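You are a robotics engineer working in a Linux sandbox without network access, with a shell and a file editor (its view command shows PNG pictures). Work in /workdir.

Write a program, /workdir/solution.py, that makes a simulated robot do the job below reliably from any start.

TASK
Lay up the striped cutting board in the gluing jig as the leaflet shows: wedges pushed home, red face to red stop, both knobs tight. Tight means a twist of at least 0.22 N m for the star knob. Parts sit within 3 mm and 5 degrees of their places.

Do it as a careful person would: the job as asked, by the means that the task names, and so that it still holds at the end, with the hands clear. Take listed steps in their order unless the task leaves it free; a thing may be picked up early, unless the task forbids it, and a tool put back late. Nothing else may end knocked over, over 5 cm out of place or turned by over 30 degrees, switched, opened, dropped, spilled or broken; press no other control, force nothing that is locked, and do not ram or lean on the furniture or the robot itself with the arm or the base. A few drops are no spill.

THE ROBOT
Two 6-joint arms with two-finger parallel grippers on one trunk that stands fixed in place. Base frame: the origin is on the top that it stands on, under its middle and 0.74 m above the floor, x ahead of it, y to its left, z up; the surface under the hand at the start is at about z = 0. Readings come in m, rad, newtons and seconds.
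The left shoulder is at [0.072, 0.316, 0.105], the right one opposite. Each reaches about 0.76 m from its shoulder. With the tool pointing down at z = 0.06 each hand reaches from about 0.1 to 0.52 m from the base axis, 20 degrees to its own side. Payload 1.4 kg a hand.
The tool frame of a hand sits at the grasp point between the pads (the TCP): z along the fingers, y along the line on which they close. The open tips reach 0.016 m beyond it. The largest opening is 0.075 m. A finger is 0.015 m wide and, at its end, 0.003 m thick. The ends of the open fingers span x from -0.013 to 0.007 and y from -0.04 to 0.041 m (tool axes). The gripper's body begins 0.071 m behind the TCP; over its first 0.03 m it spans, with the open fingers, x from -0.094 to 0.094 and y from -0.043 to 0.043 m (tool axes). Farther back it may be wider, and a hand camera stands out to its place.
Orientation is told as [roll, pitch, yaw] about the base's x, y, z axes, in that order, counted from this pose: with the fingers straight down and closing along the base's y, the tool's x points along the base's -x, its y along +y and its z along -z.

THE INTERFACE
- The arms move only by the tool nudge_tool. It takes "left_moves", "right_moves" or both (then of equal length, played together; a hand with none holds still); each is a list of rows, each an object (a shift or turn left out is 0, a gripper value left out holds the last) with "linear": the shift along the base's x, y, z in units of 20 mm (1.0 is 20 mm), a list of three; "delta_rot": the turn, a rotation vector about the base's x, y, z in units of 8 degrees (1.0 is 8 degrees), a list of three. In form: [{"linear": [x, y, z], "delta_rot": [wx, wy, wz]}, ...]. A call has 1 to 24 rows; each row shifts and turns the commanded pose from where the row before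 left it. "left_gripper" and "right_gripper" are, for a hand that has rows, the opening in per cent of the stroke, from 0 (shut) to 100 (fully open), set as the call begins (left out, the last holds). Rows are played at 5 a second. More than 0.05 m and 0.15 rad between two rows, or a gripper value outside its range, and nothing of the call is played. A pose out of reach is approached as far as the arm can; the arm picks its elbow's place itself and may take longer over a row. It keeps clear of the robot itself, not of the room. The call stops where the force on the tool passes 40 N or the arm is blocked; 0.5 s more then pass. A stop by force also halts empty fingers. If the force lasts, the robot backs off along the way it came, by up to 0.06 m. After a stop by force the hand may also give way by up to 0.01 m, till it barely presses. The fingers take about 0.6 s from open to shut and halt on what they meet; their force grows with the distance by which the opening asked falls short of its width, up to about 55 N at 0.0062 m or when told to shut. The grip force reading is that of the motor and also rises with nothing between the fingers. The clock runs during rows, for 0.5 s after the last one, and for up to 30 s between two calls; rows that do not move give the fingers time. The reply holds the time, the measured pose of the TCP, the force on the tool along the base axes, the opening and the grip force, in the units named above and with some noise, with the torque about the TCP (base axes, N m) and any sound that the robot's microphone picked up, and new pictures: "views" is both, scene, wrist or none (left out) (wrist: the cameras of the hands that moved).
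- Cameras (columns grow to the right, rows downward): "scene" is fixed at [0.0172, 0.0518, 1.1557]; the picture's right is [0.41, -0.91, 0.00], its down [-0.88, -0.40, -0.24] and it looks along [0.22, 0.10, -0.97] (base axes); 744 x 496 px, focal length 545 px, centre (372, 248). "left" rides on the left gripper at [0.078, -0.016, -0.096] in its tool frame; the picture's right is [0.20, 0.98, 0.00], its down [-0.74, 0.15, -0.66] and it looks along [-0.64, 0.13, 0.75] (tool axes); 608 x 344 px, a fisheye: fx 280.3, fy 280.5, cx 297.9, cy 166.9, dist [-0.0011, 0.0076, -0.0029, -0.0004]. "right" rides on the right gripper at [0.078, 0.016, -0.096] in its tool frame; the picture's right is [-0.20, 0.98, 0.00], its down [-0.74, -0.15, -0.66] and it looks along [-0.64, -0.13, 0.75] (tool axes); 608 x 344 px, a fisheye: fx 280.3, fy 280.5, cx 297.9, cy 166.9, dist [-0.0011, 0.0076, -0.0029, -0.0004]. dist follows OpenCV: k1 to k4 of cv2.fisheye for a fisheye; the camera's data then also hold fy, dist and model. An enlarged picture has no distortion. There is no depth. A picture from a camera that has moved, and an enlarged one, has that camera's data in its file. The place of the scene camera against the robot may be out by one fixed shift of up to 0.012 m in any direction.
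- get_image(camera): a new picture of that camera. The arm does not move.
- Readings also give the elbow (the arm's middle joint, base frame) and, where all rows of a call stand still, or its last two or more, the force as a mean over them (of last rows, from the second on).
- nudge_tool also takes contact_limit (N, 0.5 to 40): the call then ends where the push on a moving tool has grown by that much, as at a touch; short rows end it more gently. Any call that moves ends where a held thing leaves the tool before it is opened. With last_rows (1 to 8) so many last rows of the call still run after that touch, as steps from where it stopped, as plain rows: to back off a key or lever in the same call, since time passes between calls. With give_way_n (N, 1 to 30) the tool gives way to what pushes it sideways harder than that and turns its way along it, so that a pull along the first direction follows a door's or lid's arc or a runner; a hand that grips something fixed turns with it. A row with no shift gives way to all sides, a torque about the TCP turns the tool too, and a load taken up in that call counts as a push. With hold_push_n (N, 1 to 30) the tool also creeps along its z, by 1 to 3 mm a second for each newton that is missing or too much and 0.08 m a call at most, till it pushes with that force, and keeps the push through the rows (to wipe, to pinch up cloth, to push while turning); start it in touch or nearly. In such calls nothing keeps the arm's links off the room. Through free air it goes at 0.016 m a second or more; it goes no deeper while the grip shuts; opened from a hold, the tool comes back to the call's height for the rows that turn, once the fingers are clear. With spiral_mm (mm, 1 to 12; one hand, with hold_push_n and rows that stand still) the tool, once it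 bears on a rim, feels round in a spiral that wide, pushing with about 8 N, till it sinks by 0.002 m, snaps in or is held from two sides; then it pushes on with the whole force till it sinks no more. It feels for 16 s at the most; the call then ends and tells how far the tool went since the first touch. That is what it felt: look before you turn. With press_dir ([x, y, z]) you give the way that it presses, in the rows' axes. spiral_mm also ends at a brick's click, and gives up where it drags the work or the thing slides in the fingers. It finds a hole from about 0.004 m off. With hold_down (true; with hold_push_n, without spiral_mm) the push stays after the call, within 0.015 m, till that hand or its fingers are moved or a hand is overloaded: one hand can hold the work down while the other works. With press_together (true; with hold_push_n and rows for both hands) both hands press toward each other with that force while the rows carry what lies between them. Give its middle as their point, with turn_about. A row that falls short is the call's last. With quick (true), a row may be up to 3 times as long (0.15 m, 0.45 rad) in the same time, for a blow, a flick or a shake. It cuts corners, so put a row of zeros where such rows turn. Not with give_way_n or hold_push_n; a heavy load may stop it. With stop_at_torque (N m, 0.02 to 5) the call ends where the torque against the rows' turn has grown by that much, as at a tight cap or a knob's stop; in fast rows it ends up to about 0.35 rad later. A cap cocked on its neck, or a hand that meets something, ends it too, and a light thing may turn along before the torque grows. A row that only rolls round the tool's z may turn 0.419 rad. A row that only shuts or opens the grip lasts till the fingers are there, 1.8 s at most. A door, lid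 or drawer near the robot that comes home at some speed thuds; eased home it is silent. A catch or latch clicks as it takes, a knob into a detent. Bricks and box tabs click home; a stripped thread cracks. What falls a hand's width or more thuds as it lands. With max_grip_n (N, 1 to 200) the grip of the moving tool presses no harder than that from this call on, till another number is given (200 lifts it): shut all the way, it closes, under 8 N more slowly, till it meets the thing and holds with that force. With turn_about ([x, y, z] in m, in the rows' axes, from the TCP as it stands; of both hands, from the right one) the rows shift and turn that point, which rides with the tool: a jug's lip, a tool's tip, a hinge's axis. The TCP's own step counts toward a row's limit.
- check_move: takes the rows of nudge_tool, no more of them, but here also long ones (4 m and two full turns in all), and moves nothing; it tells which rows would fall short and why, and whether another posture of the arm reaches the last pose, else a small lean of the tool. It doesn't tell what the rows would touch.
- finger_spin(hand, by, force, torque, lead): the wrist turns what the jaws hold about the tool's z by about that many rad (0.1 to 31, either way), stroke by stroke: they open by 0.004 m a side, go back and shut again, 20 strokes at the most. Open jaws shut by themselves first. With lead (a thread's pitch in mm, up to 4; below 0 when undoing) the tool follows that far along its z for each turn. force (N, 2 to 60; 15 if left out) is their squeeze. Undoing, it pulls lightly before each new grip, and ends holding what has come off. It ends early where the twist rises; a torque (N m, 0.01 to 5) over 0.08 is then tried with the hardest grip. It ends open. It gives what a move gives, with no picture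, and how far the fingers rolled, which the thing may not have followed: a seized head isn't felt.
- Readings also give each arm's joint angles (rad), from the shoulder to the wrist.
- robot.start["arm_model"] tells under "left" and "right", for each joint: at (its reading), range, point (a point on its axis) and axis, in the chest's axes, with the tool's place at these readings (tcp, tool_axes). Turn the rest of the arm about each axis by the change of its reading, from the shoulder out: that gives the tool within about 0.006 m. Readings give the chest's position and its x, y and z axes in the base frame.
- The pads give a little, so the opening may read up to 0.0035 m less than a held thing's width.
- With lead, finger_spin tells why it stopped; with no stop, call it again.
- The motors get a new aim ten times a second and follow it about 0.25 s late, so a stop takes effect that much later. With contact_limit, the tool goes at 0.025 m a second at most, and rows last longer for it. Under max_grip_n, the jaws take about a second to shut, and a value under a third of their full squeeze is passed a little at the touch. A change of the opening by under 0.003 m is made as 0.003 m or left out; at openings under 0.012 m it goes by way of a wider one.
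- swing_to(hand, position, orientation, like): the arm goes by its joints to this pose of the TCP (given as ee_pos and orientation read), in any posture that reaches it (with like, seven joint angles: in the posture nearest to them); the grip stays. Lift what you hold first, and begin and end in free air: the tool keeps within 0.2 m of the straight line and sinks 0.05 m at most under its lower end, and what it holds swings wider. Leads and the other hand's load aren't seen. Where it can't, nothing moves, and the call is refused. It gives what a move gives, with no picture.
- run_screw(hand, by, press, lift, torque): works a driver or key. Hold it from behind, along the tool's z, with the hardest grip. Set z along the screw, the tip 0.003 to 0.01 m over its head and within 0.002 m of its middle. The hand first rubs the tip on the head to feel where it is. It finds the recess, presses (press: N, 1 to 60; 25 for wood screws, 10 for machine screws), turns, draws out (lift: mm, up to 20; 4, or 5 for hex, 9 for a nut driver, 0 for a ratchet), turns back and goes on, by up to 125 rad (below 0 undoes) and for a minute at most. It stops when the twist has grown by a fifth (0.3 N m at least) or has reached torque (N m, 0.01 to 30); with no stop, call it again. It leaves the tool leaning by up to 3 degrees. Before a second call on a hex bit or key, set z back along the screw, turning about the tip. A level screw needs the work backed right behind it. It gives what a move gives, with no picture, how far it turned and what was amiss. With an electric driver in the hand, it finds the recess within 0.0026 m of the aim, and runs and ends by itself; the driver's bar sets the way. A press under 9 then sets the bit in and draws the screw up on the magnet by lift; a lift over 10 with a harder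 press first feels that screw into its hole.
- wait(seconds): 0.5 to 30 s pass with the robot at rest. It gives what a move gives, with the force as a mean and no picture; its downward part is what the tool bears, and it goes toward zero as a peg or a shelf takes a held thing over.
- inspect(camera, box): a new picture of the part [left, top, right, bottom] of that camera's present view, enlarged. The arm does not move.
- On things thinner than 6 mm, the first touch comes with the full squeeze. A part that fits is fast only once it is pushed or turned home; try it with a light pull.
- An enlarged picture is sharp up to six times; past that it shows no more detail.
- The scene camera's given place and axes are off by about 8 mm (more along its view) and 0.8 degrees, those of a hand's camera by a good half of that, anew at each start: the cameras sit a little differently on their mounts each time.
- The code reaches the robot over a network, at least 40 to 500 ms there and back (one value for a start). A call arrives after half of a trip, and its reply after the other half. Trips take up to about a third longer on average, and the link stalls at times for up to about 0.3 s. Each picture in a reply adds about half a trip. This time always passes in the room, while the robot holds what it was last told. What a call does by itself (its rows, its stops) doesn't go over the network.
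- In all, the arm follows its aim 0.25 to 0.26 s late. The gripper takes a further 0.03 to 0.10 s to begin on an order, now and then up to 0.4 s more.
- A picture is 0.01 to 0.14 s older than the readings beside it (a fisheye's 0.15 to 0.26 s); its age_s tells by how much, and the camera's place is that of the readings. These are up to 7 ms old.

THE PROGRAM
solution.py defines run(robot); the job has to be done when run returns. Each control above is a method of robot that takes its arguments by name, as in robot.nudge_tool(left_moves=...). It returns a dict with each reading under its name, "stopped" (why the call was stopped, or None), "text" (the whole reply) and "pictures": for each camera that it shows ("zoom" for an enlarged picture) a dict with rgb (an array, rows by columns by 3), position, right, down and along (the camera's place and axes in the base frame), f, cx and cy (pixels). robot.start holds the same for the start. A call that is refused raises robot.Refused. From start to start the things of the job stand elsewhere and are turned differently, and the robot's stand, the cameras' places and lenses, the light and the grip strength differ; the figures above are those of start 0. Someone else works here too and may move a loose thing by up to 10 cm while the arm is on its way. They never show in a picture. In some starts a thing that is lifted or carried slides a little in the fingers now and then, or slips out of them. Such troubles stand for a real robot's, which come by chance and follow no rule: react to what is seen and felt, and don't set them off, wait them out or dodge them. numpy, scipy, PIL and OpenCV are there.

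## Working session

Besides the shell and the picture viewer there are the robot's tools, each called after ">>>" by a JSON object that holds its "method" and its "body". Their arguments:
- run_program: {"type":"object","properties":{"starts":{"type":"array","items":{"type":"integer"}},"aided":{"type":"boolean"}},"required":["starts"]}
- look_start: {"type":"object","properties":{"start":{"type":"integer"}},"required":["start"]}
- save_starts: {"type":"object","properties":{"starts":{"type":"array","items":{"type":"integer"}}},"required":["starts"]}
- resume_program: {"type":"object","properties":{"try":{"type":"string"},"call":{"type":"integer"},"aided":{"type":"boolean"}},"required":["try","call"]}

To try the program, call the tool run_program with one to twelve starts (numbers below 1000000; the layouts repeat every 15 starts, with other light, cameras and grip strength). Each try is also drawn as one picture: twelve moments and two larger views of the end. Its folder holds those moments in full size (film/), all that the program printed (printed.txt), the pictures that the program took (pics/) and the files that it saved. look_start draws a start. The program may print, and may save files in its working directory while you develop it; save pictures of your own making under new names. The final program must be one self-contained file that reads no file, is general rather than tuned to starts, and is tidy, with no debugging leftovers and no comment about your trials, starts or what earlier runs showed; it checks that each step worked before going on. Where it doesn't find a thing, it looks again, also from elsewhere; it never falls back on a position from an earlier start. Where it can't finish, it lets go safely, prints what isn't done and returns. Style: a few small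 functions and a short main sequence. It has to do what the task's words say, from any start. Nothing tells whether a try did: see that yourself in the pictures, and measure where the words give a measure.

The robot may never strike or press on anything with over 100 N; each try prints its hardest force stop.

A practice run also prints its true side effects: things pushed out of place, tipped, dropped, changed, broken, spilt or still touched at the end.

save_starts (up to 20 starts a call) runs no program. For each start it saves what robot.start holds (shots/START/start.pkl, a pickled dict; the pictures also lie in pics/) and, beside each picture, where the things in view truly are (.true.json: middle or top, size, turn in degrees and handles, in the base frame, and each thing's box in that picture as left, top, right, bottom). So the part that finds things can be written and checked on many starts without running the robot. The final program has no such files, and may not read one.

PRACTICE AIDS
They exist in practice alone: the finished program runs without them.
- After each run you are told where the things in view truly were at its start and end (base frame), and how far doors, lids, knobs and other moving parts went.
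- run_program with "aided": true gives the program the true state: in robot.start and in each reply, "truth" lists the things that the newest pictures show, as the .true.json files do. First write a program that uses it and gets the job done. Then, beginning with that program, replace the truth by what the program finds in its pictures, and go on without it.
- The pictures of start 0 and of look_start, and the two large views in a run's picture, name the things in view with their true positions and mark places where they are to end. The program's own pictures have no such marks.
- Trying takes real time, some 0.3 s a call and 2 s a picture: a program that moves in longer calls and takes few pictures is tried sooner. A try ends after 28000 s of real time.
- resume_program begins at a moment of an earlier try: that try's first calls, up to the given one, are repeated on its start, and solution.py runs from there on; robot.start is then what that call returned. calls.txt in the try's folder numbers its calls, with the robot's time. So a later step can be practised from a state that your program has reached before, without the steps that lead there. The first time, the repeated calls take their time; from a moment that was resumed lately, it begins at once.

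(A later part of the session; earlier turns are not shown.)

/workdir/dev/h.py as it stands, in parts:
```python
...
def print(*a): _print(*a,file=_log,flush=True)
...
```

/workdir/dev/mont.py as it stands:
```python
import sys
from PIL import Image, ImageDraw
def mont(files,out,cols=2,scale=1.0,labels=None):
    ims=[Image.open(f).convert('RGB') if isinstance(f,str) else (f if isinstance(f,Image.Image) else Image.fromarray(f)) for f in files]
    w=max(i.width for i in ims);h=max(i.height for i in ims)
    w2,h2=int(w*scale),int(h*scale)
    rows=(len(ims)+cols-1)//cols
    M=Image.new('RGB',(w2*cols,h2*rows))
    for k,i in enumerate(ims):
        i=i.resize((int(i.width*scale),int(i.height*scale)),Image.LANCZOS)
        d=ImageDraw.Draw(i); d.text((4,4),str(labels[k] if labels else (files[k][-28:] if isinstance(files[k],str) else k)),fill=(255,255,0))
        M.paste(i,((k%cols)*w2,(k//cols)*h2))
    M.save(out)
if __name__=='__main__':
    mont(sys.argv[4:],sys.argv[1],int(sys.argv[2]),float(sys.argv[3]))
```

```bash
cd /workdir; ls runs/043_start261/pics | tail -8; F=""; for s in 247 256 257 260 261 262 263 265 266 267 268 269; do F="$F $(ls runs/043_start$s/pics/*left*.png | sort -V | tail -1)"; done; echo $F; python3 dev/mont.py dev/m1.png 3 0.9 $F; python3 dev/mont.py dev/m2.png 2 1.4 $(ls runs/043_start261/pics/*left*.png | sort -V | tail -4)
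```

```text
517_left.json
517_left.png
559_left.json
559_left.png
984_left.json
984_left.png
987_left.json
987_left.png
runs/043_start247/pics/1223_left.png runs/043_start256/pics/973_left.png runs/043_start257/pics/943_left.png runs/043_start260/pics/974_left.png runs/043_start261/pics/987_left.png runs/043_start262/pics/1006_left.png runs/043_start263/pics/1002_left.png runs/043_start265/pics/900_left.png runs/043_start266/pics/1051_left.png runs/043_start267/pics/899_left.png runs/043_start268/pics/996_left.png runs/043_start269/pics/893_left.png
```

View /workdir/dev/m1.png

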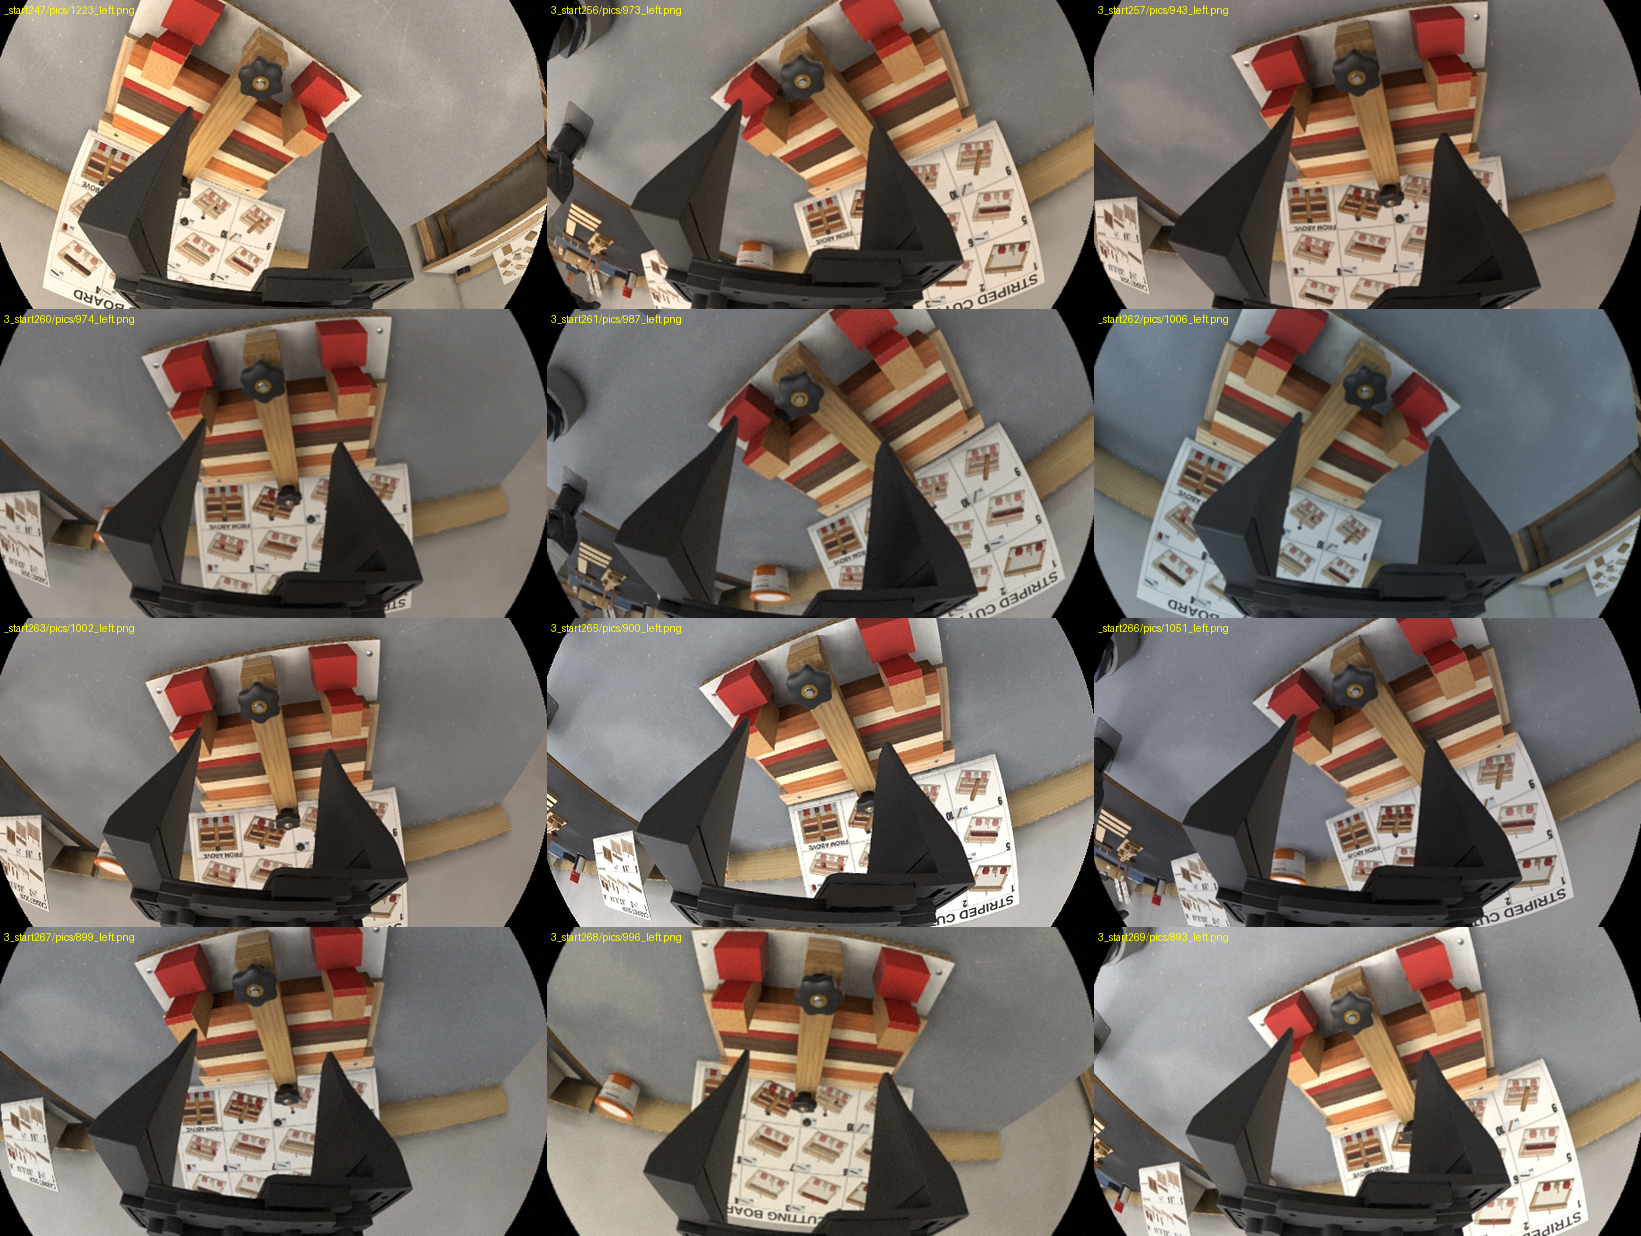

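View /workdir/dev/m2.png

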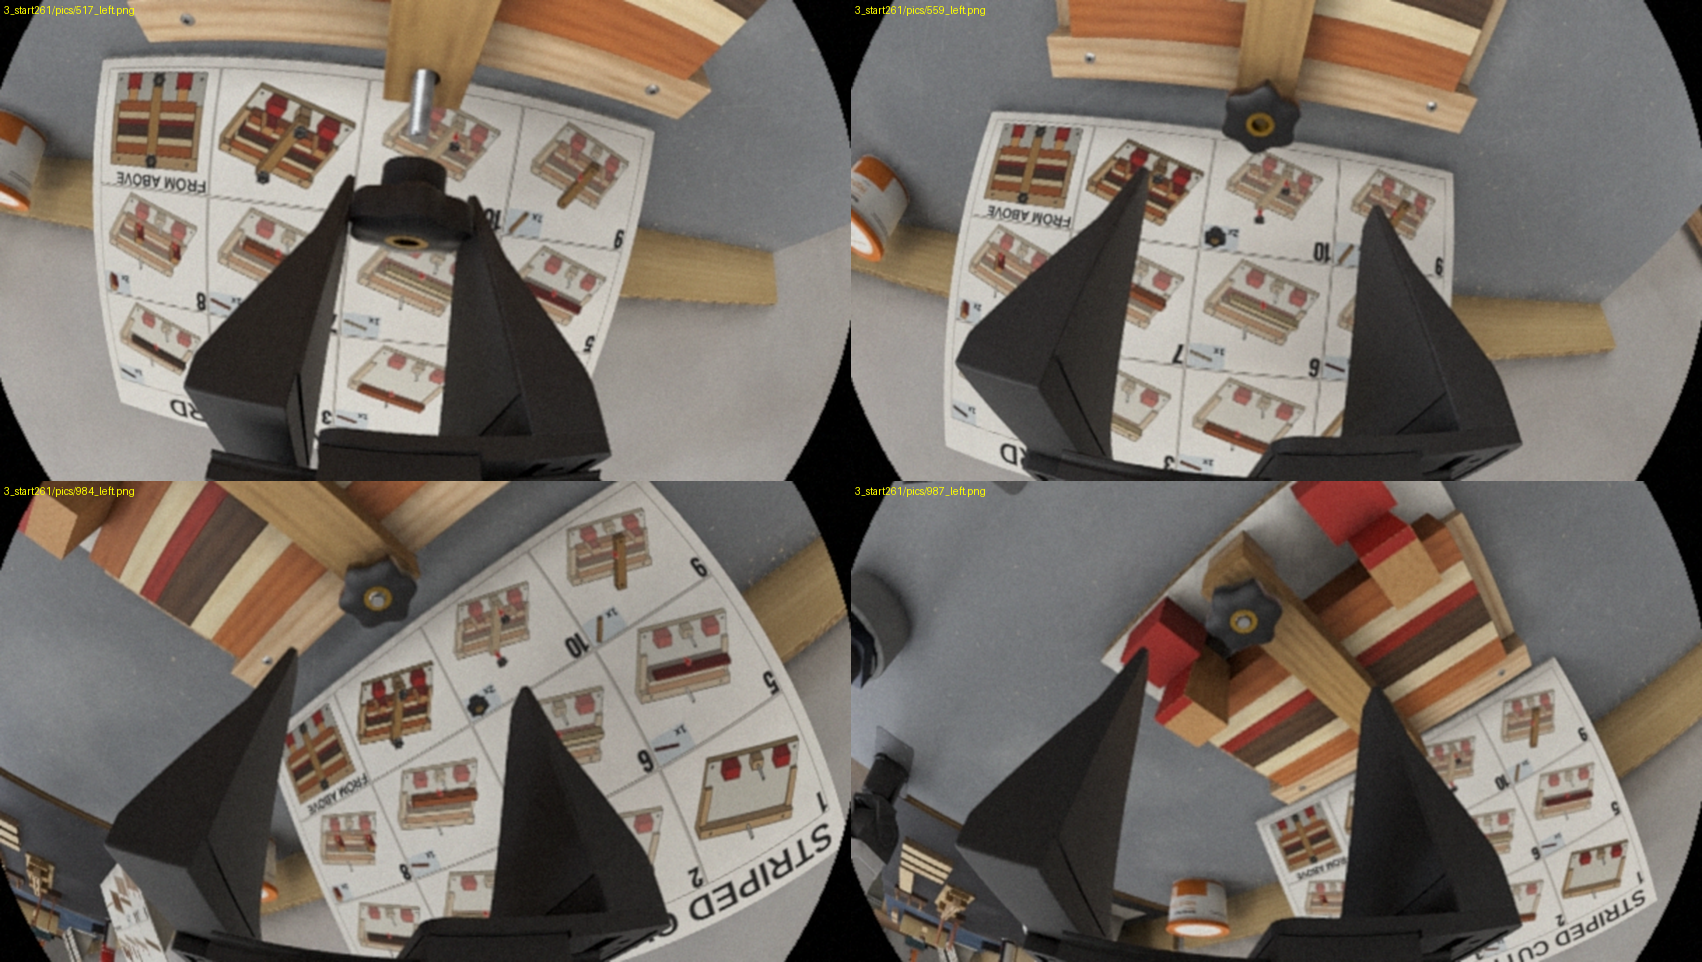

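```bash
cd /workdir; python3 - <<'E'
import glob,re
for s in (247,256,257,260,261,262,263,265,266,267,268,269):
    L=[l.split() for l in open(f'runs/043_start{s}/calls.txt') if l[0].isdigit()]
    seq=''.join('|' if l[3]=='swing_to' else '.' if l[3]=='nudge_tool' else '?' for l in L[-260:])
    print(s,' '.join(str(len(x)) for x in seq.split('|')))
E
head -3 runs/043_start261/calls.txt; cat runs/043_start261/printed.txt; grep -n "def relax" -A14 src/c4.py; grep -n "moment" src/*.py
```

```text
247 2 5 5 5 5 5 5 10 6 5 5 5 5 3 5 6 6 6 6 6 6 6 6 6 6 6 6 6 6 6 6 6 11 3 10 11 3 2 2 1
256 4 5 5 5 5 5 5 10 6 5 5 5 5 3 5 6 6 6 6 6 6 6 6 6 6 6 6 6 6 6 6 6 6 7 3 5 11 3 2 2 1
257 4 5 5 5 6 5 5 5 5 9 6 5 5 5 5 3 5 5 5 5 5 5 5 5 5 6 5 5 5 5 5 5 5 5 5 7 3 10 11 3 2 2 1
260 1 5 5 5 5 5 5 5 6 6 5 5 5 5 3 5 6 6 6 6 6 6 6 6 6 6 6 6 6 6 6 6 6 6 7 3 6 11 3 2 2 1
261 3 5 3 5 5 5 5 5 5 5 5 5 5 5 5 5 5 5 5 5 5 6 6 3 2 3 4 10 11 6 5 5 5 5 3 6 3 10 14 3 1 2 2 1
262 5 5 5 5 5 5 5 6 6 5 5 5 5 3 5 6 6 6 6 6 6 6 6 6 6 6 6 6 6 6 6 6 11 5 3 5 11 3 2 2 1
263 0 5 5 5 5 5 5 5 5 5 5 9 6 5 5 5 5 3 5 5 5 5 5 5 5 5 5 5 5 5 5 5 5 5 5 5 5 6 3 5 11 3 2 2 1
265 1 5 5 5 5 5 5 5 6 6 5 5 5 5 3 5 6 6 6 6 6 6 6 6 6 6 6 6 6 6 6 6 6 7 7 3 5 11 3 2 2 1
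266 3 5 5 5 5 5 5 9 6 5 5 5 5 3 5 6 6 6 6 6 6 6 6 6 6 6 6 6 6 6 6 6 6 7 3 6 12 3 2 2 1
267 4 5 5 5 5 5 5 5 5 5 10 6 5 5 5 5 3 5 5 5 5 5 5 5 5 5 5 5 5 5 5 5 5 5 5 5 7 3 5 11 3 2 2 1
268 5 5 5 5 5 5 5 5 5 5 5 6 6 5 5 5 5 3 5 5 5 5 5 5 5 5 5 5 5 5 5 5 5 5 5 5 5 6 3 5 9 3 2 2 1
269 0 5 5 5 5 5 5 5 5 5 9 6 5 5 5 5 3 5 5 5 5 5 5 5 5 5 5 5 5 5 5 5 5 5 5 5 7 3 10 11 3 2 2 1
1 2.2 s nudge_tool
2 4.2 s nudge_tool
3 5.0 s swing_to
Mishap: the left arm stopped in row 4 (left hand): the force on the tool passed its limit at 40 N (the readings are from after the stop); the commanded pose is now the measured one.
47:    def relax(self):
48-        """Command the pose in which the arm is: it stops pressing, and its command is known exactly again."""
49-        self.goal, reading = self.q, lambda name: self.reply[f'{self.side}_{name}']
50-        try:
51-            self.read(self.robot.swing_to(hand=self.side, position=reading('ee_pos'), orientation=reading('orientation'),
52-                                          like=reading('joint angles')))
53-            self.aim = self.goal
54-        except self.robot.Refused:
55-            self.command([self.goal], 30)
56-
57-    def command(self, aims, step):
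58-        """Lead the command through these joint positions, in rows of at most step."""
59-        way = [chain(self.base, self.aim)[-1]]
60-        for aim in aims:
61-            for count in itertools.count(int(abs(aim - self.aim).max() / .11) + 1):
src/c2.py:171:    """A hand camera's picture, with the arm's readings at that moment."""
src/c4.py:32:        self.gap, self.moment = reply[f'{self.side}_finger_gap'] * 1000, reply[f'{self.side}_moment'][2]
src/c5.py:571:        idle, turn = np.clip(arm.moment, .05, .25), first
src/c5.py:579:            felt.append((arm.moment - idle) * (way > 0))
src/c5.py:580:            print('   turn', turn, arm.moment, arm.gap, idle)
```

```bash
cd /workdir; md5sum solution.py runs/043_start261/solution.py dev/old/final_043.py; sed -n 1,32p solution.py; grep -nE "open\(|pickle|truth|imwrite|\.save|/workdir|UPTO|RESUME" solution.py; grep -nE "  # |^# [^-]" solution.py; cat runs/043_start*/printed.txt | sort | uniq -c
```

```text
75dc8dbb0ea2858fc6883477c2c3d910  solution.py
75dc8dbb0ea2858fc6883477c2c3d910  runs/043_start261/solution.py
75dc8dbb0ea2858fc6883477c2c3d910  dev/old/final_043.py
"""Lay up the striped cutting board in its gluing jig.

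Lengths are in mm, angles in rad, and a pose is a 4 x 4 matrix.  The hand cameras find every thing by its
colours and edges.  One Kalman filter holds both where the things are and how far each arm's readings are
off, so every picture also makes the arms more exact.
"""
import collections
import contextlib
import copy
import functools
import itertools

import cv2
import numpy as np
from scipy.linalg import block_diag
from scipy.ndimage import gaussian_filter
from scipy.spatial import ConvexHull
from scipy.spatial.distance import cdist
from scipy.spatial.transform import Rotation

inv, norm, DEG = np.linalg.inv, np.linalg.norm, np.pi / 180
RANDOM = np.random.default_rng(0)


class Trouble(Exception):
    """A step did not work."""


# ---------------------------------------------------------------- geometry

def pose(x=0, y=0, z=0, rx=0, ry=0, rz=0):
    T = np.eye(4)
162:# A part's frame lies under its middle, and the fingers close along its y.  The jig's frame lies on the bench
163:# under the middle of the fence's inner face, with x toward the fence.
384:# log(red / green), log(green / blue) and the range of log(green), each counted from the bench top's
452:        if colour == 'black':  # counted from the bench top close by, which may lie in a shadow
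458:            off = off + miss * miss * np.where(miss < 0, if_below, if_above)  # a burnt-out channel may be any brighter
1270:    if part.kind == 'cherry' and (arm.gap > 28.4) != (hold.width > 29):  # only the fingers can tell its two widths apart
1409:        spot = P @ pose(.6 + radius * np.cos(2.4 * k - 2), radius * np.sin(2.4 * k - 2))  # the hand gives inward
      1 Mishap: the caul does not go over its second stud.
      2 Mishap: the cherry has slipped out.
      1 Mishap: the knob is not in the hand as it should be.
      1 Mishap: the left arm stopped in row 4 (left hand): the force on the tool passed its limit at 40 N (the readings are from after the stop); the commanded pose is now the measured one.
      2 Mishap: the walnut has slipped out.
      1 Mishap: the wedge has slipped out.
      1 Mishap: the wedge is gone.
      2 Mishap: the wedge is not to be seen.
```

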